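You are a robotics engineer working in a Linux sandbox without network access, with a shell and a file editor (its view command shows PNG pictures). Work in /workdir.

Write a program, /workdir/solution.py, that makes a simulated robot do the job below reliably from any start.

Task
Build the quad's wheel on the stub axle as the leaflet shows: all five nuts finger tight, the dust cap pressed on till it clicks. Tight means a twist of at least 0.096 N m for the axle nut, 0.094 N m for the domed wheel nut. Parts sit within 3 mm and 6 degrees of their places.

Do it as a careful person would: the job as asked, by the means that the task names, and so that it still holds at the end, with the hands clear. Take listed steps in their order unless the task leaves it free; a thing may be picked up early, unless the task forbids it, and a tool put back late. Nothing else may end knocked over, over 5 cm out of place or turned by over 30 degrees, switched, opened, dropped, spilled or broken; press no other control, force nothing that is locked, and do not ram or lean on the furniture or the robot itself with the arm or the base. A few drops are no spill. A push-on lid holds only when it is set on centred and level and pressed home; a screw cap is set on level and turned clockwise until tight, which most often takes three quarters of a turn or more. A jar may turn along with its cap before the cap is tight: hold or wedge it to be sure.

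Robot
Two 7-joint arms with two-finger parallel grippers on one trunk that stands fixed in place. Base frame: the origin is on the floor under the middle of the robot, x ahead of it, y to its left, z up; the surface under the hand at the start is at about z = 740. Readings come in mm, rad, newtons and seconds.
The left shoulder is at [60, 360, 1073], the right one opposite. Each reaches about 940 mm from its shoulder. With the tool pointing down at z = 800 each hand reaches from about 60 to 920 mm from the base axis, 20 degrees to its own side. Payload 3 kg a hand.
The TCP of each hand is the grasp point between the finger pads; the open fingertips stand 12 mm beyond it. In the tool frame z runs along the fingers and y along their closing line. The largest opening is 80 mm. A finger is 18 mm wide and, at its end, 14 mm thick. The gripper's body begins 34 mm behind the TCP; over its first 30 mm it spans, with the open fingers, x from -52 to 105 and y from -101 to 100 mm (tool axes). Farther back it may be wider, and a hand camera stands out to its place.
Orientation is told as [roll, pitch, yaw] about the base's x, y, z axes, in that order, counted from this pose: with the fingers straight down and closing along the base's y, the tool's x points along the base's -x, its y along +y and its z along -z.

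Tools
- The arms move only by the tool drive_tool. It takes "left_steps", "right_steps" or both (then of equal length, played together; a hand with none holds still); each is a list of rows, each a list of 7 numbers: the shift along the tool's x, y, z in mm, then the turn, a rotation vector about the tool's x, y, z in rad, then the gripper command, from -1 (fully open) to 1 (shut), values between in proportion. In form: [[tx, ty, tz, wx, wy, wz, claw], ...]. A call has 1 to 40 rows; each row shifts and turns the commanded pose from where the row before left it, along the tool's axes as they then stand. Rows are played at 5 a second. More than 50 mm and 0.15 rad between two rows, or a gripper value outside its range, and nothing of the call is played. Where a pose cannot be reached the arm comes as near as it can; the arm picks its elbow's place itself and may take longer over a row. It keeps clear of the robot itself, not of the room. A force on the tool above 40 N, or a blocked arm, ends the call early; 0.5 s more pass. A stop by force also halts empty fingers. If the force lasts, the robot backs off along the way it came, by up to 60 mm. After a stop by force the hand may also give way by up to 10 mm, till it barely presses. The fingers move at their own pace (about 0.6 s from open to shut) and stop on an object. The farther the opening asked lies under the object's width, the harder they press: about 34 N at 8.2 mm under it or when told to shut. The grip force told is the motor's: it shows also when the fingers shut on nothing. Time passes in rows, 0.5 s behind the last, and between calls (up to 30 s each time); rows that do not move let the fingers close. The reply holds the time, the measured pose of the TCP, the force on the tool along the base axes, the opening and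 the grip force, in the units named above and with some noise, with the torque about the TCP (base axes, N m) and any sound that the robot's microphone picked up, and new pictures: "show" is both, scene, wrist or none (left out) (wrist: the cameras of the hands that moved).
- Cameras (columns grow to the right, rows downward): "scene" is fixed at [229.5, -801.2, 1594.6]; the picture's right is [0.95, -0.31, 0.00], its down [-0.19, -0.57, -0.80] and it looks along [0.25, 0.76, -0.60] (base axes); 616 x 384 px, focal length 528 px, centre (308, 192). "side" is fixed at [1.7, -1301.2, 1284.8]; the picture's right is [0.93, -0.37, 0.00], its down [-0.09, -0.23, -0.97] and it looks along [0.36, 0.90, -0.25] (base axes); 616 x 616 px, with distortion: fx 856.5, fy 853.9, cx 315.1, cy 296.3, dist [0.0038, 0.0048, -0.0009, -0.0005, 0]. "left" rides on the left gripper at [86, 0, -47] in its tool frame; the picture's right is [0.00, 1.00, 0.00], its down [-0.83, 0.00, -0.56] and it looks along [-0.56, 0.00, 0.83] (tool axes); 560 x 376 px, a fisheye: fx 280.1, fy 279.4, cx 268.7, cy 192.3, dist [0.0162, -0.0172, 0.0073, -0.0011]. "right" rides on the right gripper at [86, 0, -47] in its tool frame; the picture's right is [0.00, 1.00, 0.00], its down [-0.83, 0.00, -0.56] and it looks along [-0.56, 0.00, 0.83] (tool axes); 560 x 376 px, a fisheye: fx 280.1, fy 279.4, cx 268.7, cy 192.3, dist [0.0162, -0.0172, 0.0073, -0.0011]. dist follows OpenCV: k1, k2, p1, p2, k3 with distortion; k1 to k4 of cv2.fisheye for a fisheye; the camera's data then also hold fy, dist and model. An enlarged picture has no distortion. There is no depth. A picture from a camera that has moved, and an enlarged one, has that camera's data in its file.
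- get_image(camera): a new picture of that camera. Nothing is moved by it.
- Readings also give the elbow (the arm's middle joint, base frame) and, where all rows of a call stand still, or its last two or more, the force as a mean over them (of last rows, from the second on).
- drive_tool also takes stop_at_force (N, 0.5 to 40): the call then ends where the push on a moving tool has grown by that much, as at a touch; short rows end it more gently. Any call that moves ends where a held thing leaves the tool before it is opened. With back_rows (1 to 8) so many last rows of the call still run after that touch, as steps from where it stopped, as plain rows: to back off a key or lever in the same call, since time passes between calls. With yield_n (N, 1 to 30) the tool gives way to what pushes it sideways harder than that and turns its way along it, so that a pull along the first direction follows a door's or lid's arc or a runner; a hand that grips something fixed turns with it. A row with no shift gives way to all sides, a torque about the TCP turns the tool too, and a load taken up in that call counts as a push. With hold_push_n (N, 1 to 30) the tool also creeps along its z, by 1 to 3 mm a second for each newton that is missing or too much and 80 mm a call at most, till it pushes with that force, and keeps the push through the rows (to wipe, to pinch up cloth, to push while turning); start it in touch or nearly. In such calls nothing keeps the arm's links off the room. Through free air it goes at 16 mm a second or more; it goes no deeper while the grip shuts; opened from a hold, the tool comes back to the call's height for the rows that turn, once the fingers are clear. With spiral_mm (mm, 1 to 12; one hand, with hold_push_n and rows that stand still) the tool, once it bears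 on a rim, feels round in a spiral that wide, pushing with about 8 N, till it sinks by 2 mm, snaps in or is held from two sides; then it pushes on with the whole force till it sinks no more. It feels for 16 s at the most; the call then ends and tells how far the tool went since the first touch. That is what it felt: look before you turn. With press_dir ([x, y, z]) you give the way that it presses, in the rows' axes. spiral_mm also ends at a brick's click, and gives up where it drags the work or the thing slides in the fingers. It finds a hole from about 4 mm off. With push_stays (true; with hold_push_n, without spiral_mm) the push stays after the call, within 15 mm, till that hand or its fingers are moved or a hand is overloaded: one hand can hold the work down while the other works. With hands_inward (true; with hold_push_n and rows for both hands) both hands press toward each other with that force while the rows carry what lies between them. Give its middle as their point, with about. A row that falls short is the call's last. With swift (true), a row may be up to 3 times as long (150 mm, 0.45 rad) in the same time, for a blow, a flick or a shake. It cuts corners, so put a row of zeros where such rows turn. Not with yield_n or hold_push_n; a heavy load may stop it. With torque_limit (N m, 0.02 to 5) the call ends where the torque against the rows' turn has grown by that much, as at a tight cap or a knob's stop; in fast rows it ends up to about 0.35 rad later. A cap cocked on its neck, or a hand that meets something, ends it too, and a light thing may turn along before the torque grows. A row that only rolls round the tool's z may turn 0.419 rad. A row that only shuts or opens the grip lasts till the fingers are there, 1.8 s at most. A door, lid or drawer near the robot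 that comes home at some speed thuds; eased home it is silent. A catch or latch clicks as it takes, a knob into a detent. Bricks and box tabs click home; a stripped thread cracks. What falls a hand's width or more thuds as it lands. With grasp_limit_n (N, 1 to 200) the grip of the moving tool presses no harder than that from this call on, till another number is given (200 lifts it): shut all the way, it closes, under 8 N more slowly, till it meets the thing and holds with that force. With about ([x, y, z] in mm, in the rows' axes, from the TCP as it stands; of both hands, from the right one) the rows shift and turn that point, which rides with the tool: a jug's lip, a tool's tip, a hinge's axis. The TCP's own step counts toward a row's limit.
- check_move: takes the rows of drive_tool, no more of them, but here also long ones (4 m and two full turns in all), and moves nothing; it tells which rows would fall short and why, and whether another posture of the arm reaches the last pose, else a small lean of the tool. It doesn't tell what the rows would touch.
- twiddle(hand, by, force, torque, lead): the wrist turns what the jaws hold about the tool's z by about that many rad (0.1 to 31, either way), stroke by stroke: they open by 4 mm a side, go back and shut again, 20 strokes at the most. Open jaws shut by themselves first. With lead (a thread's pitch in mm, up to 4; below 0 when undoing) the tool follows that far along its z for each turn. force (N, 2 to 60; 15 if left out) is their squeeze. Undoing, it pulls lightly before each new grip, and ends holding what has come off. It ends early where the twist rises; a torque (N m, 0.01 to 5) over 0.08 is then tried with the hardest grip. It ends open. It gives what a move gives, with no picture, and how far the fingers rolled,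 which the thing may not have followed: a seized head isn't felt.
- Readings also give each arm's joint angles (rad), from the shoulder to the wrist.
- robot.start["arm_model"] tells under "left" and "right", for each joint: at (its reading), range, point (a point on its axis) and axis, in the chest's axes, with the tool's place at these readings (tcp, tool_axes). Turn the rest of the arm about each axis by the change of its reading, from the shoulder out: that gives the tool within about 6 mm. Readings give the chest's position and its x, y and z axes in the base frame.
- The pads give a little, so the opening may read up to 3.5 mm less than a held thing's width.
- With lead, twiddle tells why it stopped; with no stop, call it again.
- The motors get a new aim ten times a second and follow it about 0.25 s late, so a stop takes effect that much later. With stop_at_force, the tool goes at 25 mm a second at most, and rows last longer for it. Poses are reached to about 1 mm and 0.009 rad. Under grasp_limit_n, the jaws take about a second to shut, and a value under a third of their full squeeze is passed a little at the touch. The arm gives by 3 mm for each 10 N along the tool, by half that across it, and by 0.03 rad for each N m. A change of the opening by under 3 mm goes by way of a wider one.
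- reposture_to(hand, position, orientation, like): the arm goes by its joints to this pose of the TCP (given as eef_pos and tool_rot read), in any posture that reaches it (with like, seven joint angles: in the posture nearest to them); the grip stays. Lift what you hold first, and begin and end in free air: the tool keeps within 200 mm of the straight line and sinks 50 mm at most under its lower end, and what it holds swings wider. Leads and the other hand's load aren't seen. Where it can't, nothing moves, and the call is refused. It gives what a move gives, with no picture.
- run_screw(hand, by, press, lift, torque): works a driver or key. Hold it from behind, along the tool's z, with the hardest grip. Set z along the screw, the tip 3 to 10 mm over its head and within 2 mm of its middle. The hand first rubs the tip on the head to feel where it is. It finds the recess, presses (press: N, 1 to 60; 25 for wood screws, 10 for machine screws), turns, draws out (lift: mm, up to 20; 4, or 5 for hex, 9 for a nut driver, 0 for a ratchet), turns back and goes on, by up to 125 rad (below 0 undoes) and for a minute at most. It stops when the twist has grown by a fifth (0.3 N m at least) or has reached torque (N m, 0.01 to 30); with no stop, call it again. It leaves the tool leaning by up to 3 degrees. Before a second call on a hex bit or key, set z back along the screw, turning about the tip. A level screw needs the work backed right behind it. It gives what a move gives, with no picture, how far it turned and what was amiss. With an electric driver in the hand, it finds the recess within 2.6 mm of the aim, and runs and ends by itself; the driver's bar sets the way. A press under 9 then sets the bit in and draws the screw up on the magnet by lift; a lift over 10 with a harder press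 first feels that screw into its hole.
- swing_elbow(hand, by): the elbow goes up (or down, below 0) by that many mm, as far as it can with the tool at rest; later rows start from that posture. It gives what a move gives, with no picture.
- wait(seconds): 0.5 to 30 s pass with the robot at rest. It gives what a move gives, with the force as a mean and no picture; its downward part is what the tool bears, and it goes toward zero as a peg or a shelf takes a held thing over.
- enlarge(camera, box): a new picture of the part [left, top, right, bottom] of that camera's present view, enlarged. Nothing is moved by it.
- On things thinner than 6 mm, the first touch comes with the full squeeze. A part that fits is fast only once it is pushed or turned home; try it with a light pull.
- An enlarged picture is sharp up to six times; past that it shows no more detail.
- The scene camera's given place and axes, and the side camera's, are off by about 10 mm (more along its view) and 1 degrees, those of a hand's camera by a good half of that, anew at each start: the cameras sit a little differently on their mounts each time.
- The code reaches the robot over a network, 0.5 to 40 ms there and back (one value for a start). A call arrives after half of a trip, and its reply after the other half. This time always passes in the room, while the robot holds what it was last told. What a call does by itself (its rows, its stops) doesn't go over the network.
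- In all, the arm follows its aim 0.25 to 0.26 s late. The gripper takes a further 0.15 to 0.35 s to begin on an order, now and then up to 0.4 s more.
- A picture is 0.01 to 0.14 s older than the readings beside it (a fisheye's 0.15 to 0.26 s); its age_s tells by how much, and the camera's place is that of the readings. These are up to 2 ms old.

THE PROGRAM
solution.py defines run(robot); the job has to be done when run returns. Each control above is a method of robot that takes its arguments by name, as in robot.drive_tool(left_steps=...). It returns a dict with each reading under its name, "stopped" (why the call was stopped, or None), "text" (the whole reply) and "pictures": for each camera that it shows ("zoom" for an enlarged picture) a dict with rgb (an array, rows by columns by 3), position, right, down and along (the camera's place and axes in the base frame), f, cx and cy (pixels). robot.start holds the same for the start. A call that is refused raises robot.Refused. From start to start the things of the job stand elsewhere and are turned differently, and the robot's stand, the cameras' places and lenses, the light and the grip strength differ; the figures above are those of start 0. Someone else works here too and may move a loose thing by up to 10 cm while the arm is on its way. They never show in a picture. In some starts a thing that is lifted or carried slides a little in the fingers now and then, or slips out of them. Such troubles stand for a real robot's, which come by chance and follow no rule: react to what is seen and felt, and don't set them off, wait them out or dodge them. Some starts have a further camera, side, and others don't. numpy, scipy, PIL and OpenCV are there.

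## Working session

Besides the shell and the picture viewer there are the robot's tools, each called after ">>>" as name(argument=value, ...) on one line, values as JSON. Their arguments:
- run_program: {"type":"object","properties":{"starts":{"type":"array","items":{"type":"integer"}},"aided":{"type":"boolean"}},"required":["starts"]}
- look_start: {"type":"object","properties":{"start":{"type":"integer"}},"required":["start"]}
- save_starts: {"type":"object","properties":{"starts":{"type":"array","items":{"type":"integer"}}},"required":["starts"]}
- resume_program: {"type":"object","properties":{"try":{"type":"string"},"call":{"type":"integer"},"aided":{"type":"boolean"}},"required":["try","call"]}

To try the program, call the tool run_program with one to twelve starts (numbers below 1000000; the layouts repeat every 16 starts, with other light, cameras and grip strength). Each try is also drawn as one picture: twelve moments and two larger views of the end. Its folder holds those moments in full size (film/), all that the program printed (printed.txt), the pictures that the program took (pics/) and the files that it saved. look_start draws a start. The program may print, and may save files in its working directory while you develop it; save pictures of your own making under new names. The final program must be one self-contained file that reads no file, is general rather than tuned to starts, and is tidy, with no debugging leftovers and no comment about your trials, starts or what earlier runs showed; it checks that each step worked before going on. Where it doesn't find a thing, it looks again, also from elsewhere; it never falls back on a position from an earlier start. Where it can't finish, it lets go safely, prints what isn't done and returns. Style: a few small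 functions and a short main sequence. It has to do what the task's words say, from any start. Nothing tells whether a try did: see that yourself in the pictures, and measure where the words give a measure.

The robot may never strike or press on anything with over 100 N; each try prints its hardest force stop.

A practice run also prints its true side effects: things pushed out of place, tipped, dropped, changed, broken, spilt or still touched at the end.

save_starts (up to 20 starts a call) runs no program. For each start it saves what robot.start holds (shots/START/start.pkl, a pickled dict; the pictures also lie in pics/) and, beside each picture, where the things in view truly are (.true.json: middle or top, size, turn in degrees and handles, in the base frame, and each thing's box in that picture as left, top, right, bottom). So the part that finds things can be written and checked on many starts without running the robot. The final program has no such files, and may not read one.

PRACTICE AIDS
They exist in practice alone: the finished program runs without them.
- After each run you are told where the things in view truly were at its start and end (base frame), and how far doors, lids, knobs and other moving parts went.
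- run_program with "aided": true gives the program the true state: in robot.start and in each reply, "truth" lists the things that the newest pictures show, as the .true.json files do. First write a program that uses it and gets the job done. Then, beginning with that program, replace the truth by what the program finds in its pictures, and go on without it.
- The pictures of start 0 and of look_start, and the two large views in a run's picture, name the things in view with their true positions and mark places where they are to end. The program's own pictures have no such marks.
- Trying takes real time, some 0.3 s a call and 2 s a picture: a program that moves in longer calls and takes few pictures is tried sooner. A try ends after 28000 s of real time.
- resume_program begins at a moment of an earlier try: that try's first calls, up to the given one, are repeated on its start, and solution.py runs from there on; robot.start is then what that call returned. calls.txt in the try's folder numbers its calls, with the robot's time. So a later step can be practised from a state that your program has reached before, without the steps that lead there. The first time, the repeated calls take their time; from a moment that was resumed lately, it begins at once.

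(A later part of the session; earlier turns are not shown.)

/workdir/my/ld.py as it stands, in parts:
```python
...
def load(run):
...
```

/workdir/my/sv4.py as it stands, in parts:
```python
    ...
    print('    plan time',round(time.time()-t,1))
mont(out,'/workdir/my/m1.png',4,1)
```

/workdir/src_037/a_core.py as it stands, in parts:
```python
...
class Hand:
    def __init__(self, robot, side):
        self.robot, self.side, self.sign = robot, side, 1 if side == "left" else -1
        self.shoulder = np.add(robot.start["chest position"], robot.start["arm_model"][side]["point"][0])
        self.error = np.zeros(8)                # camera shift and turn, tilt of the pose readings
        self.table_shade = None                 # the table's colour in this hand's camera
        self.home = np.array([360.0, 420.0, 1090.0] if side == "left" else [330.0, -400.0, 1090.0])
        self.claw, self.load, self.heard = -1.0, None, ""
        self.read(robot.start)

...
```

View /workdir/runs/037_start103/film/08_432s.png

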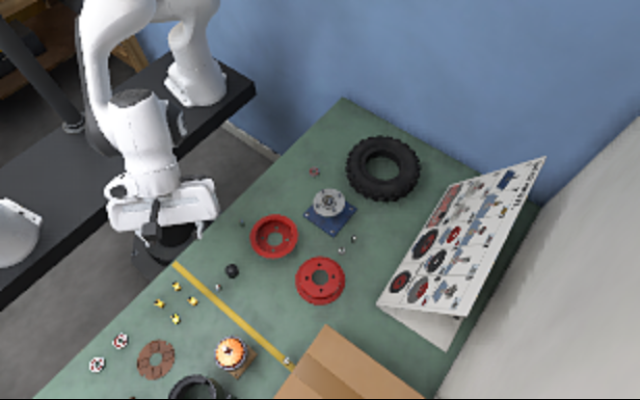

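```bash
cd /workdir; cat my/mont.py; python3 - <<'E'
import cv2, numpy as np, json
d='runs/037_start103/pics/'
ims=[]
for n in ['273','286','292','309','313','338','345']:
    im=cv2.imread(d+n+'_zoom.png'); j=json.load(open(d+n+'_zoom.json')); print(n, im.shape, {k:j[k] for k in j if k in('position','along','f')})
    im=cv2.resize(im,(480,480)); cv2.putText(im,n,(5,25),0,0.8,(0,255,255),2); ims.append(im)
ims.append(np.zeros_like(ims[0]))
cv2.imwrite('my/m1.png',np.vstack([np.hstack(ims[:4]),np.hstack(ims[4:8])]))
E
```

```text
import sys, cv2, numpy as np
def mont(files, out, cols=3, scale=1.0, labels=None):
    ims=[cv2.imread(f) if isinstance(f,str) else f for f in files]
    h=max(i.shape[0] for i in ims); w=max(i.shape[1] for i in ims)
    rows=(len(ims)+cols-1)//cols
    M=np.zeros((rows*h,cols*w,3),np.uint8)
    for k,i in enumerate(ims):
        r,c=divmod(k,cols); M[r*h:r*h+i.shape[0],c*w:c*w+i.shape[1]]=i
        lab = labels[k] if labels else (files[k].split('/')[-1][:-4] if isinstance(files[k],str) else str(k))
        cv2.putText(M,str(lab),(c*w+4,r*h+16),0,0.55,(0,255,255),1,cv2.LINE_AA)
    if scale!=1: M=cv2.resize(M,None,fx=scale,fy=scale,interpolation=cv2.INTER_AREA)
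    cv2.imwrite(out,M)
if __name__=='__main__':
    mont(sys.argv[4:], sys.argv[1], int(sys.argv[2]), float(sys.argv[3]))
273 (560, 560, 3) {'position': [613.5, 292.0, 910.0], 'along': [0.4705, -0.3063, -0.8275], 'f': 1247.9}
286 (560, 560, 3) {'position': [665.5, 326.2, 938.8], 'along': [0.4697, -0.3053, -0.8284], 'f': 1458.1}
292 (560, 560, 3) {'position': [689.1, 5.9, 874.3], 'along': [-0.0046, -0.5655, -0.8247], 'f': 690.0}
309 (560, 560, 3) {'position': [796.3, 440.2, 1070.3], 'along': [0.0011, -0.0007, -1.0], 'f': 509.7}
313 (560, 560, 3) {'position': [797.6, 274.6, 1069.8], 'along': [-0.004, 0.0003, -1.0], 'f': 528.6}
338 (560, 560, 3) {'position': [577.8, 440.2, 1070.0], 'along': [-0.0045, -0.0007, -1.0], 'f': 508.2}
345 (560, 560, 3) {'position': [599.1, 210.3, 893.9], 'along': [0.6021, 0.2485, -0.7587], 'f': 697.9}
```

View /workdir/my/m1.png

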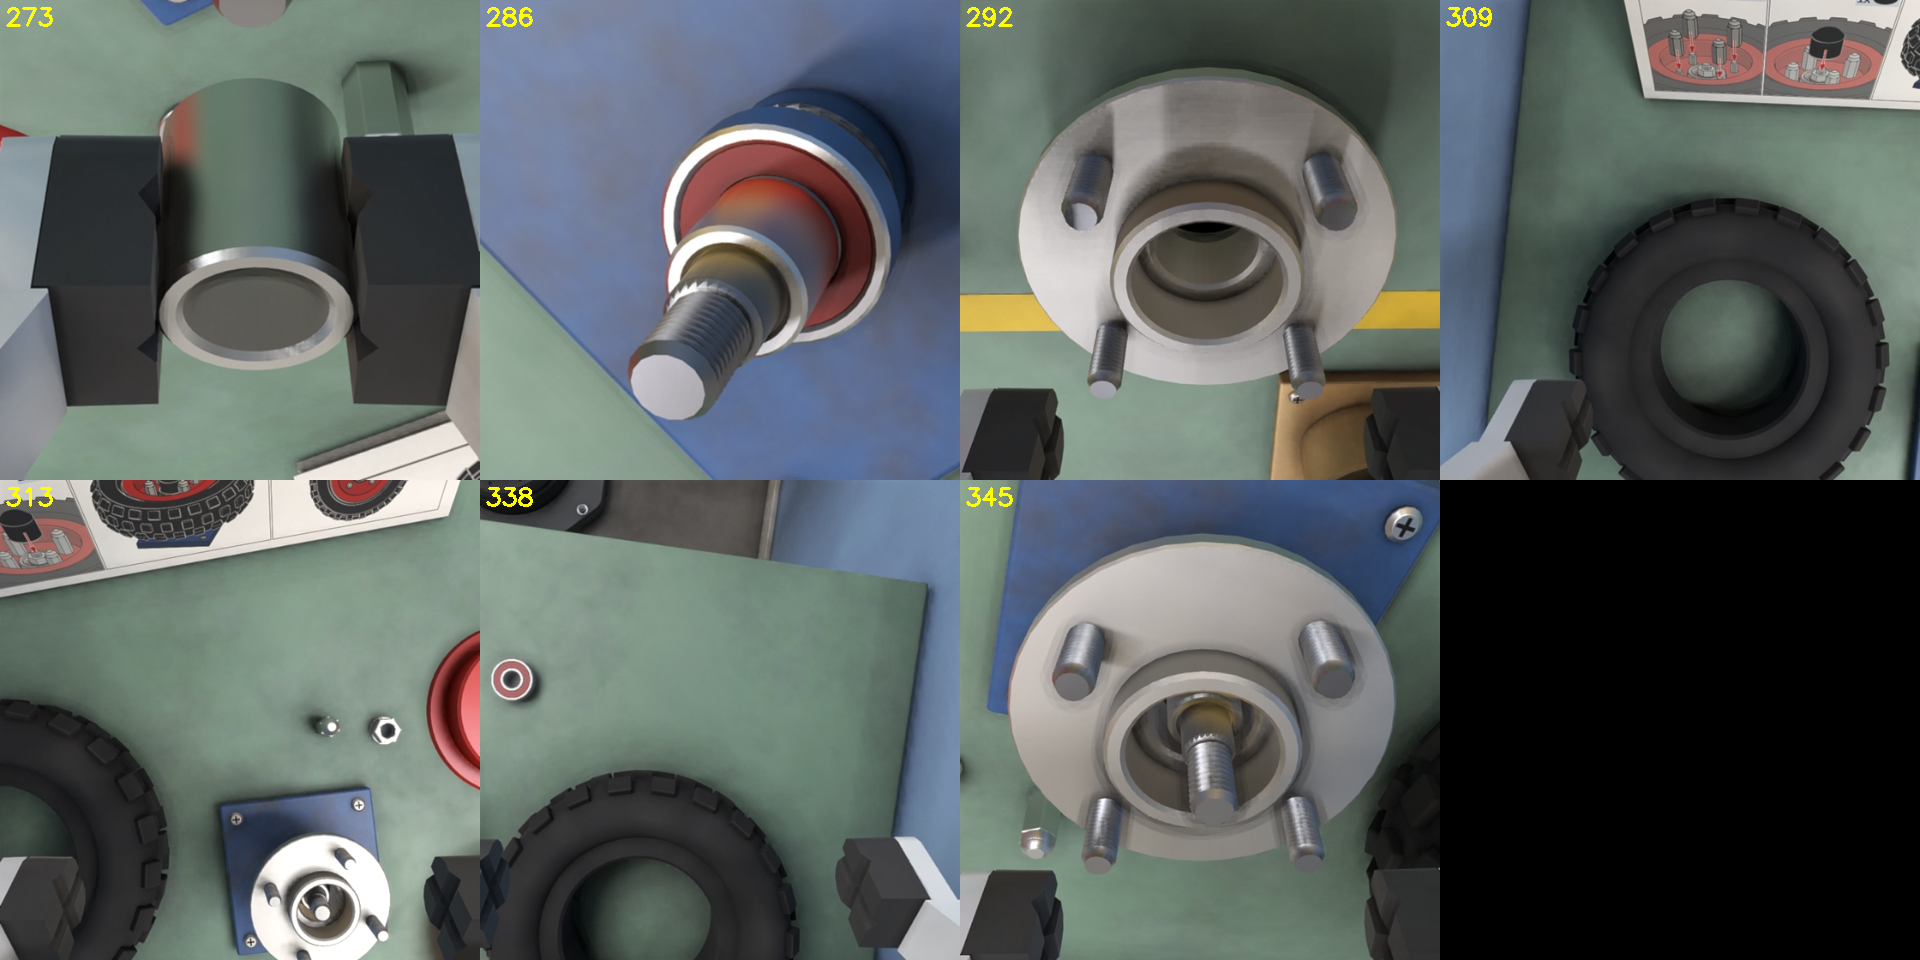

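```bash
cd /workdir; for d in runs/*/; do f=$d/printed.txt; [ -f $f ] && grep -H -E "slipped|slid" $f | grep -v -E "Traceback|raise|File" | cut -c1-200; done | sort | uniq -c | head -60
```

```text
      1 runs/030_start36//printed.txt:Trying again: the dust cap has slid in the fingers.
      1 runs/030_start55//printed.txt:Trying again: the wheel hub slipped out of the fingers.
      2 runs/030_start59//printed.txt:Trying again: the wheel bearing has slid in the fingers.
      1 runs/037_start102//printed.txt:Trying again: the dust cap has slid in the fingers.
      2 runs/037_start103//printed.txt:Trying again: the wheel hub slipped out of the fingers.
      1 runs/037_start105//printed.txt:Trying again: the axle nut has slid in the fingers.
      1 runs/037_start105//printed.txt:Trying again: the wheel hub slipped out of the fingers.
```

```bash
cd /workdir; cat my/dev.py; cat my/mkres.py; cat my/cc.py; cat my/nt.sh; ls runs
```

```text
# ---- dev only
import pickle
np.set_printoptions(precision=2,suppress=True,linewidth=170)
LOG=[]; CALLS=[]; TAG=[""]; TRUTH={}
_look=Hand.look
class _Spy:
    def __init__(s,robot): s.r=robot; s.start=robot.start; s.t=0; s.last=robot.start; s.Refused=robot.Refused; s.truth=[]
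    def __getattr__(s,k):
        f=getattr(s.r,k)
        def g(**a):
            s.last=f(**a); s.t=s.last.get("t",s.t)
            if k=="enlarge": s.truth=s.last.get("truth") or []
            else:
                ex=" | ".join(l for l in s.last["text"].split("\n") if l and not l.startswith(("left_","right_","t:","chest","left joints","right joints")))
                CALLS.append((k,{x:(y if "steps" not in x else (len(y),np.sum(y,0).round(2).tolist())) for x,y in a.items()},TAG[0],{x:y for x,y in s.last.items() if x not in ("pictures","text")},ex))
            return s.last
        return g
def look(self,place,radius):
    v=_look(self,place,radius); r=self.robot.last; pic=dict(r["pictures"]["zoom"]); pic["jpg"]=cv2.imencode(".png",pic.pop("rgb"))[1]
    LOG.append(dict(tag=TAG[0] if TAG[0]!="survey" else "wide" if radius==400 else "tile",pic=pic,tcp=self.tcp,width=self.width,error=self.error.copy(),place=np.array(place),truth=r.get("truth"),t=self.robot.t,side=self.side,shade=self.table_shade,load=self.load and (self.load.kind.name,self.load.offset)))
    return v
Hand.look=look
NOTES=[]
def say(bench,*a):
    NOTES.append(" ".join(str(x) for x in (round(bench.left.robot.t),)+a))
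def truth_near(bench,pose,r=12):
    return [(t["name"][-8:],t["centre"][:2],t["foot_top_z"][0]-740,t["yaw"],t["tilt"]) for t in bench.left.robot.truth if apart(t["centre"],pose)<r]
def dump():
    pickle.dump(LOG,open("log.pkl","wb")); pickle.dump(CALLS,open("calls.pkl","wb")); open("notes.txt","w").write("\n".join(NOTES)+"\n")
_run=run
def run(robot):
    robot=_Spy(robot)
    try: _run(robot)
    finally: dump(); print("t",robot.t)
def truth_held(bench,kind,pose):
    return [(t["centre"][:2],t["foot_top_z"][0]-740,t["tilt"]) for t in bench.left.robot.truth if apart(t["centre"],pose)<12 and t["foot_top_z"][0]>820]
# usage: mkres.py run n_done n_steps [load kind x y] -> my/res.py
import sys,pickle,re,numpy as np
run,done,count=sys.argv[1],int(sys.argv[2]),int(sys.argv[3])
L=pickle.load(open(f'/workdir/runs/{run}/log.pkl','rb'))
cal=[l for l in open(f'/workdir/runs/{run}/notes.txt') if l.startswith('CAL')]
nums=lambda l:[float(x) for x in re.search(r'\[(.*?)\]',l).group(1).split()]
left=[e for e in L if e['side']=='left'][-1]; right=[e for e in L if e['side']=='right'][-1]
s=int(run.split('start')[1]); st=pickle.load(open(f'/workdir/shots/{s%16}/start.pkl','rb'))
extra=sys.argv[4] if len(sys.argv)>4 else ''
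open('/workdir/my/res.py','w').write(f'''
def _run(robot):
    robot.start=dict(robot.start); robot.start.setdefault("arm_model",{ {k:dict(point=[list(map(float,st['arm_model'][k]['point'][0]))]) for k in ('left','right')} })
    left,right=Hand(robot,"left"),Hand(robot,"right")
    left.error,right.error=np.array({left['error'].tolist()}),np.array({nums(cal[2])[:8]})
    left.table_shade=right.table_shade=np.array({left['shade'].tolist()})
    left.claw=float(np.clip(1-left.width/40,-1,1))
    bench=Bench(left,right,np.array({nums(cal[1])[8:]})); bench.surveys=1
    for step in STEPS[:{done}]:
        bench.due[step.kind]-=1; bench.wheel=step.wheel or bench.wheel
    if {done}>=3: bench.hub=np.r_[bench.axle,0,0,0]
    {extra}
    global TRIES; TRIES=4; first=[True]; left.drive([[0]*6])
    def action(again):
        if first.pop() if first else False: raise Trouble("resumed")
        fit_part(bench,STEPS[{done}],again)
    try:
        attempt(bench,action); bench.due[STEPS[{done}].kind]-=1; bench.wheel=STEPS[{done}].wheel or bench.wheel
        for step in STEPS[{done}+1:{done}+{count}]: do_step(bench,step)
    except Trouble as e: print("Stopped",e)
    free_hands(bench); park(left)
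''')
import pickle,sys,numpy as np
np.set_printoptions(precision=1,suppress=True,linewidth=200)
C=pickle.load(open(f'/workdir/runs/{sys.argv[1]}/calls.pkl','rb')); t0,t1=float(sys.argv[2]),float(sys.argv[3]); st=int(sys.argv[4]) if len(sys.argv)>4 else 1
for i,(k,a,tag,r,ex) in enumerate(C):
    if t0<=r.get('t',-1)<=t1 and i%st==0:
        side='right' if 'right_steps' in a or a.get('hand')=='right' else 'left'
        s=a.get(side+'_steps'); o={x:y for x,y in a.items() if 'steps' not in x}
        print(f"{r['t']:.1f}",side[0],(s[0],s[1][:6],round(s[1][6]/s[0],2)) if s else k,o or '',np.array(r[side+'_eef_pos'])-[0,0,752],np.round(r[side+'_tool_rot'],2).tolist(),'w',r[side+'_width'],'g',r[side+'_gripper_force'],'F',r[side+'_ft_force'],'T',r[side+'_wrist_torque'][2],ex[:110])
grep -v "  peck\|  stroke\|^CAL\|^TOUCH\|  hub \|twists" runs/$1/notes.txt | sed -e 's/  */ /g' -e 's/stopped in row [0-9]* (left hand)://' -e 's/; the commanded pose[a-z A-Z,'"'"']*//' | cut -c1-${2:-150}
002_start0
003_start0
004_start0
005_start0
006_start0
007_start0
008_start0
009_start0
010_start0
011_start0
011_start2
011_start3
012_start0
012_start1
012_start10
012_start12
012_start13
012_start14
012_start3
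012_start6
012_start8
012_start9
013_start1
013_start12
013_start6
013_start9
014_start0
014_start13
014_start14
014_start8
015_start1
015_start6
015_start8
015_start9
016_start1
016_start12
016_start14
016_start6
017_start0
018_start0
019_start0
020_start0
021_start0
022_start13
022_start2
022_start3
022_start8
023_start13
023_start2
023_start3
023_start8
024_start1
024_start12
024_start6
024_start9
025_start1
025_start12
025_start3
025_start8
026_start0
026_start14
026_start6
026_start9
027_start10
027_start4
027_start5
027_start7
028_start18
028_start23
028_start27
028_start29
029_start15
029_start39
029_start43
029_start45
030_start31
030_start36
030_start55
030_start59
031_start55
032_start55
033_start59
034_start59
035_start0
035_start10
035_start2
035_start5
036_start10
036_start2
036_start5
036_start7
037_start102
037_start103
037_start105
037_start107
```

```bash
cd /workdir; grep -H -E "TROUBLE" runs/*/notes.txt | grep -E "slip|slid" | cut -c1-260; echo; for r in runs/02[2-9]* runs/030*; do echo -n "$r: "; grep -c " held " $r/notes.txt 2>/dev/null; done | tr '\n' ';'; echo; grep -H "held wheel hub" runs/*/notes.txt | cut -c1-200
```

```text
runs/022_start8/notes.txt:133 TROUBLE the brass collar slipped out of the fingers heard: thud
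runs/024_start1/notes.txt:148 TROUBLE the brass collar slipped out of the fingers stopped in row 3 (left hand): the held thing left the tool; the commanded pose is now the measured one [536.  245.4 857.8]
runs/025_start1/notes.txt:458 TROUBLE the wheel hub slipped out of the fingers stopped in row 4 (left hand): the held thing left the tool; the commanded pose is now the measured one [611.1 -84.3 893. ]
runs/025_start1/notes.txt:635 TROUBLE the axle nut has slid in the fingers  [537.6 245.5 862.9]
runs/025_start3/notes.txt:472 TROUBLE the domed nut slipped out of the fingers  [ 360.2  420.4 1090. ]
runs/028_start29/notes.txt:459 TROUBLE the axle nut slipped out of the fingers  [621.8 320.6 863.4]
runs/028_start29/notes.txt:835 TROUBLE the domed nut slipped out of the fingers heard: thud [ 360.2  420.1 1090. ]
runs/030_start36/notes.txt:1414 TROUBLE the dust cap has slid in the fingers  [689.  195.3 867.2]
runs/030_start55/notes.txt:350 TROUBLE the wheel hub slipped out of the fingers stopped in row 9 (left hand): the held thing left the tool; the commanded pose is now the measured one [688.9 145.9 895.4]
runs/030_start59/notes.txt:217 TROUBLE the wheel bearing has slid in the fingers  [737.6 244.6 862.3]
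runs/030_start59/notes.txt:255 TROUBLE the wheel bearing has slid in the fingers  [738.2 245.5 861.6]

runs/022_start13: 0;runs/022_start2: 12;runs/022_start3: 0;runs/022_start8: 3;runs/023_start13: 0;runs/023_start2: 0;runs/023_start3: 0;runs/023_start8: 0;runs/024_start1: 1;runs/024_start12: 0;runs/024_start6: 1;runs/024_start9: 1;runs/025_start1: 17;runs/025_start12: 14;runs/025_start3: 12;runs/025_start8: 3;runs/026_start0: 0;runs/026_start14: 0;runs/026_start6: 0;runs/026_start9: 0;runs/027_start10: 0;runs/027_start4: 0;runs/027_start5: 0;runs/027_start7: 0;runs/028_start18: 14;runs/028_start23: 12;runs/028_start27: 6;runs/028_start29: 14;runs/029_start15: 0;runs/029_start39: 0;runs/029_start43: 0;runs/029_start45: 0;runs/030_start31: 14;runs/030_start36: 15;runs/030_start55: 4;runs/030_start59: 9;
runs/018_start0/notes.txt:359 held wheel hub [ 0.14  0.53 -0.  ] 0.01 0.77 w 40.4 [('heel hub', [638.0, 244.0], 86.0, 45.0, 0)]
runs/022_start2/notes.txt:344 held wheel hub [ 0.25 -0.1  -0.  ] 0.0 0.79 w 40.6 [('heel hub', [638.0, 244.0], 87.0, -63.0, 1)]
runs/025_start1/notes.txt:355 held wheel hub [ 1.08  0.2  -0.  ] 0.0 0.81 w 40.6 [538.95 244.91 104.6 ] []
runs/025_start1/notes.txt:542 held wheel hub [ 0.27  0.07 -0.  ] 0.01 0.81 w 40.5 [538.77 245.63 104.2 ] []
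runs/025_start12/notes.txt:449 held wheel hub [ 0.31 -0.08  0.  ] 0.0 0.84 w 40.4 [589.35 295.38 104.1 ] []
runs/025_start3/notes.txt:684 held wheel hub [ 0.48 -0.25 -0.  ] -0.01 0.87 w 40.4 [688.4  196.63 105.9 ] [([688.0, 197.0], 106.0, 0)]
runs/028_start18/notes.txt:283 held wheel hub [ 0.46  0.03 -0.  ] -0.01 0.76 w 40.4 [637.14 245.09 105.  ] [([637.0, 245.0], 105.0, 0)]
runs/028_start23/notes.txt:290 held wheel hub [-0.02 -0.06  0.  ] 0.02 0.79 w 40.4 [688.25 244.65 104.5 ] [([688.0, 244.0], 105.0, 0)]
runs/028_start27/notes.txt:316 held wheel hub [ 0.19  0.12 -0.  ] -0.02 0.67 w 40.4 [737.78 244.77 104.8 ] [([738.0, 245.0], 105.0, 0)]
runs/028_start29/notes.txt:368 held wheel hub [ 0.14 -0.28 -0.  ] 0.01 0.72 w 40.8 [688.94 194.83 104.5 ] [([689.0, 195.0], 105.0, 0)]
runs/030_start31/notes.txt:305 held wheel hub [0.25 0.1  0.  ] -0.0 0.88 w 40.5 [737.38 246.18 104.9 ] [([738.0, 246.0], 104.0, 0)]
runs/030_start36/notes.txt:391 held wheel hub [-0.07  0.04 -0.  ] -0.0 0.69 w 40.4 [687.58 194.98 105.3 ] [([688.0, 195.0], 105.0, 0)]
runs/030_start59/notes.txt:409 held wheel hub [ 0.53 -0.14  0.  ] -0.0 0.75 w 40.5 [738.01 245.45 105.3 ] [([739.0, 245.0], 105.0, 1)]
```

```bash
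cd /workdir; grep -n -B6 -A3 "slipped" runs/030_start55/notes.txt | cut -c1-220 | head -40; grep -n -B6 -A3 "slipped" runs/025_start1/notes.txt | cut -c1-220 | head -40
```

```text
19-293 hover distance tube  left [476.08 462.61 740.  ] [-0.   -0.13  0.  ] 0.97 lean 0.01
20-310 held distance tube [-0.11 -0.26 -0.  ] 0.0 0.67 w 17.0 [688.29 246.29 105.3 ] [([688.0, 246.0], 105.0, 0)]
21-318   peck [ 0.9 -0.5 10.6] [ 1.3 -0.1 -0.2]
22-322 sunk [-0.02  0.11 -0.9 ] [ 1.9 -0.8  0. ]
23-328 inspect distance tube [ 0.11  0.18 -0.93] 0.76 True [('nce tube', [688.0, 245.0], 38.0, -56.0, 0), (' bearing', [688.0, 245.0], 28.0, -160.0, 0)]
24-336 hover wheel hub  left [688.33 -76.81 740.  ] [ 0.17  0.4  -0.01] 0.75 lean 0.00
25:350 TROUBLE the wheel hub slipped out of the fingers stopped in row 9 (left hand): the held thing left the tool; the commanded pose is now the measured one [688.9 145.9 895.4]
26-386 survey: missing ['wheel hub'] []
27-416   hub [ 0.18 -0.15 27.98] 21 0.23
28-422   hub [-0.32  0.02 29.41] 83 0.39
43-412   peck [ 0.81 -0.97  4.7 ] [-0.3  0.2 -2.3]
44-414   peck [0.31 1.23 4.8 ] [ 0.2 -0.3 -2.6]
45-417   peck [-1.19 -0.37  4.5 ] [ 0.9  0.1 -2.9]
46-419   peck [ 1.61 -0.07  4.5 ] [-0.7  0.8 -1.5]
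47-419 TROUBLE the wheel hub did not go down stopped in row 4 (left hand): the force on the tool changed by as much as was asked; the commanded pose now lies on the row's line, as far along as th [539.1 245.7 820.5]
48-446 hover wheel hub left [610.74 -85.19] [-0.04  0.75] 0.8 gap 15.4 lean 0.0 []
49:458 TROUBLE the wheel hub slipped out of the fingers stopped in row 4 (left hand): the held thing left the tool; the commanded pose is now the measured one [611.1 -84.3 893. ]
50-494 survey: missing []
51-528 hover wheel hub left [609.15 -85.25] [-0.15  0.27] 0.81 gap 15.3 lean 0.0 []
52-542 held wheel hub [ 0.27  0.07 -0.  ] 0.01 0.81 w 40.5 [538.77 245.63 104.2 ] []
```

```bash
cd /workdir; grep -h -B1 "has slid" runs/*/notes.txt | cut -c1-220; echo; python3 - <<'E'
import re,glob
for f in sorted(glob.glob('runs/0[23]*/notes.txt')):
    for l in open(f):
        m=re.search(r'held (.*?) \[(.*?)\] (\S+) (\S+) w (\S+) \[(.*?)\] \[\(\[(.*?)\], (\S+), (\S+)\)',l)
        if m:
            z=float(m.group(6).split()[2]); tz=float(m.group(8)); tilt=float(m.group(9))
            if abs(z-tz)>1.2 or tilt>2: print(f.split('/')[1], l.strip()[:170])
E
```

```text
635 held axle nut [2.37 0.09 0.  ] -0.16 0.85 w 16.2 [537.57 245.46 105.6 ] []
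635 TROUBLE the axle nut has slid in the fingers  [537.6 245.5 862.9]
--
1414 held dust cap [-2.22  0.11 -0.  ] 0.0 0.89 w 30.9 [689.09 194.99 103.5 ] [([689.0, 194.0], 104.0, 0)]
1414 TROUBLE the dust cap has slid in the fingers  [689.  195.3 867.2]
--
217 held wheel bearing [ 1.13 -0.01 -0.  ] 0.0 0.32 w 30.2 [737.38 244.74 105.1 ] [([738.0, 245.0], 102.0, 0)]
217 TROUBLE the wheel bearing has slid in the fingers  [737.6 244.6 862.3]
--
255 held wheel bearing [ 1.74 -0.08 -0.  ] 0.0 0.36 w 29.6 [738.08 245.51 105.1 ] [([738.0, 245.0], 102.0, 0)]
255 TROUBLE the wheel bearing has slid in the fingers  [738.2 245.5 861.6]

025_start1 801 held lower rim half [-0.39 -0.08 -0.  ] -0.01 0.83 w 15.0 [537.96 244.23 103.4 ] [([538.0, 244.0], 103.0, 180)]
025_start12 681 held lower rim half [-0.74  0.14 -0.  ] 0.01 0.82 w 16.4 [587.92 296.02 103.1 ] [([588.0, 296.0], 103.0, 180)]
025_start3 926 held lower rim half [0.73 0.04 0.  ] -0.01 0.89 w 14.1 [687.85 195.5  105.2 ] [([688.0, 196.0], 105.0, 180)]
028_start18 534 held lower rim half [0.85 0.22 0.  ] -0.01 0.87 w 15.1 [637.86 244.28 104.3 ] [([637.0, 244.0], 104.0, 179)]
028_start18 663 held upper rim half [0.6  0.14 0.  ] -0.04 0.65 w 68.1 [638.17 245.46 105.2 ] [([638.0, 246.0], 104.0, 0)]
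028_start23 529 held lower rim half [ 0.8  -0.34 -0.  ] 0.01 0.97 w 14.7 [688.75 245.09 103.8 ] [([688.0, 245.0], 104.0, 180)]
028_start29 725 held lower rim half [0.17 0.04 0.  ] 0.02 0.84 w 14.2 [686.56 193.6  103.8 ] [([686.0, 194.0], 103.0, 180)]
028_start29 1442 held domed nut [ 0.97 -0.06 -0.  ] 0.0 0.64 w 12.1 [703.86 222.77 104.3 ] [([704.0, 222.0], 103.0, 0)]
030_start31 570 held lower rim half [ 0.36  0.2  -0.  ] 0.02 0.91 w 16.2 [741.6  244.89 104.5 ] [([742.0, 245.0], 103.0, 179)]
030_start36 652 held lower rim half [-0.14  0.09 -0.  ] 0.01 0.98 w 15.3 [688.6  195.84 104.2 ] [([689.0, 196.0], 104.0, 180)]
030_start36 728 held tyre [ 0.36 -0.29 -0.  ] 0.0 0.71 w 75.1 [687.7  194.73 106.2 ] [([687.0, 195.0], 105.0, 0)]
030_start59 217 held wheel bearing [ 1.13 -0.01 -0.  ] 0.0 0.32 w 30.2 [737.38 244.74 105.1 ] [([738.0, 245.0], 102.0, 0)]
030_start59 255 held wheel bearing [ 1.74 -0.08 -0.  ] 0.0 0.36 w 29.6 [738.08 245.51 105.1 ] [([738.0, 245.0], 102.0, 0)]
030_start59 708 held lower rim half [ 0.07 -0.29  0.  ] -0.02 0.92 w 16.2 [738.72 245.41 103.  ] [([739.0, 246.0], 103.0, 180)]
034_start59 890 held lower rim half [ 0.58 -0.18 -0.  ] 0.03 0.99 w 16.0 [739.29 243.8  104.1 ] [([739.0, 244.0], 104.0, 180)]
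```

```bash
cd /workdir; python3 my/cc.py 030_start55 335 353 | cut -c1-260; python3 my/cc.py 025_start1 445 460 | cut -c1-260;  python3 my/cc.py 024_start1 135 150 | cut -c1-260; python3 my/cc.py 028_start29 445 461 | cut -c1-260
```

```text
335.6 l (7, [-0.45, 1.67, 83.1, -0.0, -0.0, -0.0], -0.35)  [689.5 -77.6  78.4] [-0.0, 0.0, -1.57] w 53.9 g 0.0 F [0.7, 0.5, 1.0] T 0.0 
336.6 l (2, [0.78, -1.13, 19.4, -0.0, 0.0, 0.02], -0.35)  [688.7 -77.1  60. ] [0.01, 0.0, -1.59] w 53.9 g 0.0 F [0.8, -0.4, -0.2] T -0.01 
337.8 l (3, [0.12, -0.23, 8.5, 0.01, -0.0, -0.0], -0.35) {'stop_at_force': 5} [687.3 -77.4  51.1] [-0.0, 0.0, -1.59] w 53.9 g 0.1 F [0.0, 0.6, -0.7] T -0.03 
339.1 l (4, [0.3, 0.53, 13.6, -0.0, 0.0, 0.0], -0.35) {'stop_at_force': 5} [689.5 -76.1  38. ] [-0.0, -0.0, -1.59] w 53.9 g 0.1 F [0.2, -0.6, 0.2] T -0.02 
340.0 l (2, [-0.47, -0.75, 0.98, -0.0, 0.0, -0.0], -0.35)  [688.  -77.3  37.1] [-0.0, -0.0, -1.59] w 53.9 g 0.0 F [-0.1, 0.7, 1.6] T 0.0 
340.9 l (2, [0.32, 0.21, 0.39, -0.0, 0.0, -0.0], -0.35)  [687.8 -76.5  37. ] [-0.0, -0.0, -1.59] w 53.9 g 0.1 F [0.7, 0.6, -0.3] T -0.02 
341.8 l (2, [-0.19, 0.35, 0.32, -0.0, 0.0, -0.0], -0.35)  [687.8 -76.7  36.3] [0.01, 0.0, -1.59] w 53.9 g 0.1 F [0.8, -0.3, 0.4] T -0.03 
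342.8 l (2, [-0.07, 0.35, -0.13, 0.01, -0.0, -0.0], -0.35)  [688.4 -76.2  35.2] [-0.0, -0.0, -1.59] w 53.9 g 0.1 F [0.1, 0.6, -0.3] T 0.01 
343.7 l (2, [-0.4, -0.04, -0.84, -0.0, 0.0, -0.0], -0.35)  [688.4 -77.1  36.7] [-0.0, -0.0, -1.59] w 53.9 g 0.1 F [0.1, 0.1, 0.0] T -0.01 
345.3 l (2, [0.0, 0.0, 0.0, 0.0, 0.0, 0.0], 1.0)  [688.4 -77.2  36.6] [-0.0, -0.0, -1.59] w 40.4 g 40.1 F [0.5, -0.7, 1.0] T -0.01 
346.2 l (2, [-0.02, -0.02, -10.0, 0.0, -0.0, -0.0], 1.0)  [688.3 -77.1  46.6] [-0.0, -0.0, -1.59] w 40.4 g 39.8 F [-0.2, -0.2, -1.9] T -0.01 
347.6 l (4, [-0.19, -0.19, -95.0, 0.0, -0.0, -0.0], 1.0)  [687.6 -75.  141.4] [-0.0, 0.0, -1.59] w 40.4 g 39.9 F [-0.4, 0.4, -2.6] T 0.01 
349.9 l (11, [312.49, 55.44, -0.19, -0.0, -0.0, -0.42], 1.0)  [688.9 145.9 143.4] [0.0, -0.0, -1.3] w 0.1 g 28.4 F [-0.2, 1.2, 0.1] T -0.02 stopped in row 9 (left hand): the held thing left the tool; the commanded pose is now the measured one
350.8 l (2, [-0.04, 0.1, -19.6, 0.0, -0.0, -0.0], 1.0)  [688.  143.  163.9] [0.0, -0.0, -1.3] w 0.1 g 28.2 F [-0.1, 0.2, 0.0] T 0.03 
352.5 l (2, [0.0, 0.0, 0.0, 0.0, 0.0, 0.0], -1.0)  [687.9 142.9 163.9] [0.0, -0.0, -1.3] w 79.8 g 0.1 F [0.6, 0.6, 0.6] T 0.02 
445.6 l (7, [-1.78, 3.42, 85.78, -0.0, -0.01, -0.0], -0.35)  [612.9 -87.7  76.7] [0.0, -0.0, -1.55] w 53.4 g 0.0 F [-0.2, 0.5, -0.2] T 0.02 
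446.6 l (2, [2.57, -2.09, 17.7, -0.0, 0.0, -0.01], -0.35)  [610.9 -85.8  59. ] [0.0, -0.0, -1.55] w 53.4 g 0.0 F [-0.3, -1.0, 0.6] T 0.03 
447.5 l (2, [0.31, -0.07, 7.5, -0.0, 0.0, -0.0], -0.35) {'stop_at_force': 5} [610.6 -84.6  51.7] [0.0, -0.0, -1.55] w 53.4 g 0.1 F [-0.3, 0.6, -0.1] T 0.0 
448.9 l (4, [-0.29, 0.06, 14.2, -0.0, 0.0, -0.0], -0.35) {'stop_at_force': 5} [610.1 -85.   36.8] [0.0, -0.0, -1.55] w 53.4 g 0.0 F [0.9, -0.3, 0.0] T 0.02 
449.8 l (2, [-0.13, 0.42, 0.2, -0.0, 0.0, -0.01], -0.35)  [610.1 -85.1  36.8] [0.0, -0.0, -1.54] w 53.4 g 0.0 F [0.6, 0.6, -0.3] T -0.01 
450.7 l (2, [-0.07, 0.42, 0.2, 0.0, 0.0, 0.0], -0.35)  [610.9 -85.9  36. ] [0.0, 0.0, -1.54] w 53.4 g 0.1 F [-1.2, 0.7, 0.1] T 0.01 
451.6 l (2, [0.46, -0.09, -0.33, 0.0, 0.0, 0.0], -0.35)  [611.5 -84.8  37. ] [0.0, -0.0, -1.54] w 53.4 g 0.1 F [0.4, -0.1, 0.2] T 0.02 
452.5 l (2, [-0.24, -0.5, 0.33, 0.0, 0.0, 0.0], -0.35)  [611.4 -84.4  36.9] [0.0, 0.01, -1.54] w 53.4 g 0.1 F [-0.3, -0.1, 0.7] T 0.01 
453.5 l (2, [-0.5, -0.44, 0.26, -0.0, -0.01, 0.0], -0.35)  [611.  -85.5  35.7] [0.0, -0.0, -1.54] w 53.4 g 0.0 F [0.1, 0.9, 0.4] T 0.0 
454.4 l (2, [0.2, -0.16, -0.52, 0.0, 0.0, 0.0], -0.35)  [610.8 -85.5  36.7] [0.0, 0.0, -1.54] w 53.4 g 0.1 F [0.6, 0.5, -0.1] T -0.01 
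455.7 l (2, [0.0, 0.0, 0.0, 0.0, 0.0, 0.0], 1.0)  [610.8 -85.4  36.6] [0.0, 0.0, -1.55] w 40.6 g 30.0 F [-0.4, -0.3, 0.1] T -0.04 
456.6 l (2, [0.0, 0.0, -10.0, 0.0, 0.0, 0.0], 1.0)  [610.  -84.4  46.9] [0.0, -0.0, -1.55] w 40.6 g 30.0 F [0.4, 0.1, -1.7] T -0.03 
458.5 l (4, [-0.19, 0.0, -95.0, 0.0, -0.0, 0.0], 1.0)  [611.1 -84.3 141. ] [0.0, -0.0, -1.55] w 0.1 g 22.7 F [0.1, 0.0, -0.3] T 0.0 stopped in row 4 (left hand): the held thing left the tool; the commanded pose is now the measured one
459.4 l (2, [-0.04, 0.0, -22.0, 0.0, -0.0, 0.0], 1.0)  [610.5 -84.1 163.5] [0.0, -0.0, -1.55] w 0.1 g 23.5 F [1.0, 0.1, -0.1] T 0.03 
135.8 l (2, [-0.22, -0.15, 0.32, -0.0, -0.01, -0.0], 0.15)  [384.9 250.6   2.1] [-0.0, 0.0, -0.61] w 34.2 g 0.1 F [-1.1, 0.8, 0.3] T 0.0 
136.7 l (2, [-0.26, -0.2, 0.39, -0.0, -0.01, -0.0], 0.15)  [385.  250.5   0.8] [-0.0, -0.0, -0.61] w 34.2 g 0.1 F [0.3, 0.1, -0.2] T -0.02 
137.6 l (2, [-0.17, -0.18, -0.45, -0.0, 0.0, -0.0], 0.15)  [384.9 250.4   2. ] [-0.0, -0.0, -0.61] w 34.2 g 0.0 F [0.9, -0.1, 0.5] T -0.03 
138.5 l (2, [-0.18, -0.09, 0.33, -0.0, 0.0, -0.0], 0.15)  [384.9 250.1   2. ] [0.01, 0.0, -0.61] w 34.2 g 0.1 F [-0.2, 0.5, 0.5] T 0.04 
139.4 l (2, [-0.07, 0.06, 0.33, 0.01, -0.0, -0.0], 0.15)  [385.  250.3   1. ] [-0.0, 0.0, -0.61] w 34.2 g 0.0 F [-0.2, -0.7, -0.1] T 0.03 
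140.4 l (2, [-0.09, -0.08, -0.33, -0.0, -0.01, -0.0], 0.15)  [385.2 250.4   1.3] [-0.0, -0.0, -0.61] w 34.2 g 0.0 F [0.5, 0.0, -0.4] T 0.0 
141.7 l (2, [0.0, 0.0, 0.0, 0.0, 0.0, 0.0], 1.0)  [385.2 250.4   1.3] [-0.0, -0.0, -0.61] w 20.3 g 30.0 F [0.8, 0.2, -0.3] T 0.01 
142.6 l (2, [-0.05, -0.02, -10.0, 0.0, -0.0, -0.0], 1.0)  [385.1 250.2  11.5] [-0.0, -0.0, -0.61] w 20.3 g 29.5 F [-0.1, -0.3, -0.8] T 0.01 
143.9 l (4, [-0.38, -0.38, -95.0, -0.0, 0.0, 0.0], 1.0)  [384.5 249.5 108.2] [-0.0, -0.0, -0.61] w 20.1 g 29.7 F [0.4, 0.9, 0.4] T -0.03 
144.6 l (1, [0.0, 0.0, 0.0, -0.0, 0.0, 0.0], 1.0)  [384.8 249.4 108. ] [-0.0, -0.0, -0.61] w 19.9 g 29.8 F [-0.6, -0.3, 0.3] T 0.0 
146.4 l (6, [-130.78, 79.32, 1.8, -0.0, 0.0, -0.09], 1.0)  [540.  245.5 105.9] [0.0, 0.0, -0.52] w 19.9 g 0.0 F [-0.3, 0.6, 0.4] T 0.04 
147.5 l (3, [1.81, -1.35, -0.4, 0.0, -0.0, -0.0], 1.0)  [536.  245.4 105.8] [0.0, -0.0, -0.52] w 0.1 g 22.5 F [-0.2, 0.2, 0.0] T 0.0 stopped in row 3 (left hand): the held thing left the tool; the commanded pose is now the measured one
148.9 l (4, [-0.17, 0.11, -57.2, -0.0, -0.0, -0.0], 1.0)  [536.  246.9 162.4] [0.0, -0.0, -0.52] w 0.1 g 22.5 F [-0.2, -0.2, -0.6] T 0.01 
149.6 r (1, [0.0, 0.0, 0.0, -0.0, -0.0, -0.0], -1.0)  [ 330.  -400.2  338.4] [0.0, -0.0, 0.0] w 79.9 g 0.1 F [0.7, 0.5, -0.3] T -0.04 
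446.9 l reposture_to {'hand': 'left', 'position': [688.2668650662159, 195.04108427846433, 915.0], 'orientation': [0.0, 0.0, -2.2090064388935478], 'like': [0.31384027009535853, 0.4823017691118836, -0.05715223885241005, 1.8137679660200106, 0.040006567196687035, 
448.3 l (4, [72.36, -122.19, 0.24, -0.0, -0.0, -0.19], 0.28)  [626.3 320.9 164.6] [0.0, -0.0, -2.02] w 28.5 g 0.0 F [0.2, 0.5, 0.5] T -0.02 
450.4 l (8, [0.48, -2.79, 102.59, 0.01, 0.0, 0.0], 0.28)  [622.4 322.1  60.6] [0.0, 0.0, -2.02] w 28.5 g 0.1 F [-0.4, 0.2, -0.1] T 0.0 
451.7 l (3, [0.6, 1.56, 26.6, 0.0, 0.0, -0.0], 0.27)  [623.3 322.   33.9] [0.0, 0.0, -2.02] w 28.5 g 0.0 F [0.4, -0.1, 0.9] T 0.01 
453.0 l (4, [0.15, 0.35, 13.4, 0.0, 0.0, -0.0], 0.28) {'stop_at_force': 5} [623.1 323.3  21.1] [0.0, 0.0, -2.02] w 28.5 g 0.0 F [-0.1, 0.2, -0.1] T 0.02 
454.3 l (4, [-0.39, 0.73, 14.6, 0.0, 0.0, -0.0], 0.28) {'stop_at_force': 5} [625.2 322.2   4.2] [0.0, 0.0, -2.02] w 28.5 g 0.1 F [-0.3, 0.0, -0.2] T 0.04 
455.2 l (2, [-0.46, -0.6, -0.85, 0.0, 0.0, -0.0], 0.28)  [624.1 322.2   5.1] [0.0, 0.0, -2.01] w 28.5 g 0.0 F [-0.2, -0.5, 0.5] T 0.02 
456.5 l (2, [0.0, 0.0, 0.0, 0.0, 0.0, 0.0], 1.0)  [624.1 322.2   5. ] [0.0, 0.0, -2.01] w 16.3 g 23.8 F [0.4, -0.3, -0.1] T -0.03 
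457.4 l (2, [0.0, 0.0, -10.0, 0.0, 0.0, -0.0], 1.0)  [623.2 322.4  14.5] [0.0, 0.0, -2.01] w 16.3 g 23.7 F [0.2, 0.0, -0.7] T 0.02 
458.8 l (4, [0.0, 0.0, -95.5, 0.0, 0.0, -0.0], 1.0)  [621.8 320.6 111.4] [0.0, 0.0, -2.01] w 0.1 g 19.0 F [0.7, 0.1, -0.9] T 0.0 
459.4 l (4, [0.0, 0.0, -51.6, 0.0, 0.0, -0.0], 1.0)  [621.6 320.6 111.8] [0.0, 0.0, -2.01] w 0.1 g 19.4 F [-0.7, -0.2, 0.6] T 0.01 stopped in row 1 (left hand): the held thing left the tool; the commanded pose is now the measured one
```

```bash
cd /workdir; cat runs/037_start107/printed.txt | cut -c1-200; grep -n -A8 "held lower rim" runs/030_start59/notes.txt | cut -c1-200; grep -n -B4 "held lower rim" runs/030_start59/notes.txt | cut -c1-200; python3 my/cc.py 030_start59 706 728 | cut -c1-230
```

```text
Trying again: the fingers missed the wheel bearing.
Trying again: the lower rim half is not on its seat.
Trying again: the fingers missed the lower rim half.
Trying again: the left arm was stopped on its way.
Trying again: the left arm was stopped on its way.
Trying again: the left arm was stopped on its way.
Trying again: the left arm was stopped on its way.
Trying again: the left arm was stopped on its way.
Stopped: the left arm was stopped on its way. Not fitted: lower rim half, tyre, upper rim half, domed nut, domed nut, domed nut, domed nut, dust cap.
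67:708 held lower rim half [ 0.07 -0.29  0.  ] -0.02 0.92 w 16.2 [738.72 245.41 103.  ] [([739.0, 246.0], 103.0, 180)]
68-716 sunk [-0.42 -0.59  0.2 ] [-1.2  0.2  2.2]
69-722   hub [ 0.37 -0.01 26.74] 87 0.45
70-722 inspect lower rim half [ 0.09  0.25 -1.39] 0.34 True [('rim half', [739.0, 245.0], 61.0, -52.0, 180), ('axle nut', [738.0, 245.0], 68.0, 6.0, 0)]
71-728   hub [ 0.11 -0.22 26.75] 82 0.51
72-728 inspect lower rim half [ 0.12  0.71 17.31] 0.97 True [('rim half', [739.0, 245.0], 61.0, -52.0, 180), ('axle nut', [738.0, 245.0], 68.0, 6.0, 0)]
73-728 TROUBLE the lower rim half is not on its seat  [786.6 280.9 889.1]
74-776 survey: missing ['lower rim half'] []
75-796   hub [ 0.03  0.2  27.09] 83 0.45
63-622 hover domed nut  left [731.19 357.8  739.9 ] [-0.26  0.14  0.02] 0.81 lean 0.11
64-640 ferry lower rim half [831.21  49.68] to [776.93  73.79] gap 30.7
65-653 hover lower rim half  left [830.68  49.32 739.9 ] [-0.53 -0.36  0.02] 0.99 lean 0.30
66-691 hover lower rim half  left [776.75  73.32 739.9 ] [-0.18 -0.47  0.07] 0.96 lean 0.00
67:708 held lower rim half [ 0.07 -0.29  0.  ] -0.02 0.92 w 16.2 [738.72 245.41 103.  ] [([739.0, 246.0], 103.0, 180)]
707.9 l (8, [-0.38, 0.27, 0.4, -0.0, -0.0, -0.75], 0.35)  [738.3 245.3 120.4] [-0.0, -0.0, 0.4] w 16.2 g 0.0 F [-0.1, 0.2, -2.0] T -0.02 
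709.1 l (3, [0.84, -0.11, 14.1, -0.0, 0.0, 0.0], 0.35)  [737.4 245.  105.7] [-0.0, -0.0, 0.4] w 16.2 g 0.1 F [0.1, -0.2, -2.5] T 0.01 
712.6 l (15, [-0.04, -0.09, 14.4, -0.0, 0.0, -0.0], 0.35) {'stop_at_force': 3.5} [737.9 244.6  91.7] [0.0, 0.0, 0.4] w 16.2 g 0.1 F [-0.3, -0.5, -2.9] T -0.03 
716.2 l (15, [0.05, 0.14, 14.4, 0.0, -0.0, -0.0], 0.35) {'stop_at_force': 3.5} [737.1 244.3  78.5] [-0.0, -0.0, 0.4] w 16.3 g 0.1 F [-1.2, 0.2, 2.2] T -0.02 
717.5 l (2, [0.0, 0.0, 0.0, 0.0, 0.0, 0.0], 0.74)  [737.1 244.4  78.6] [0.0, -0.0, 0.4] w 9.8 g 0.1 F [-0.6, 1.5, 2.3] T 0.01 
718.6 l (3, [-0.13, -0.0, -44.3, -0.0, -0.0, -0.0], 0.74)  [736.5 243.9 121.8] [0.0, -0.0, 0.4] w 9.9 g 0.0 F [0.0, -0.6, -0.4] T -0.01 
720.1 l (5, [-26.77, -54.7, -16.04, -0.0, 0.0, -0.0], 0.74)  [782.8 204.6 138.5] [-0.0, -0.0, 0.4] w 9.9 g 0.0 F [-0.6, 0.0, -1.0] T 0.02 
721.9 l (6, [0.82, 109.48, 0.45, -0.0, 0.0, -0.0], 0.74)  [740.6 304.9 136.1] [0.0, 0.0, 0.4] w 9.9 g 0.0 F [0.0, 0.2, -0.5] T 0.01 
726.2 l (10, [8.73, -116.41, -1.83, 0.0, -0.0, 0.89], 0.74)  [732.5 185.  138.4] [0.0, 0.0, -0.48] w 9.9 g 0.1 F [-0.4, 0.2, 0.1] T 0.03 
728.0 l (6, [-2.25, 110.48, 0.72, 0.0, -0.0, 0.0], 0.74)  [786.6 280.9 137.1] [-0.0, 0.0, -0.48] w 9.9 g 0.0 F [0.6, 0.2, 0.0] T -0.02 
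```

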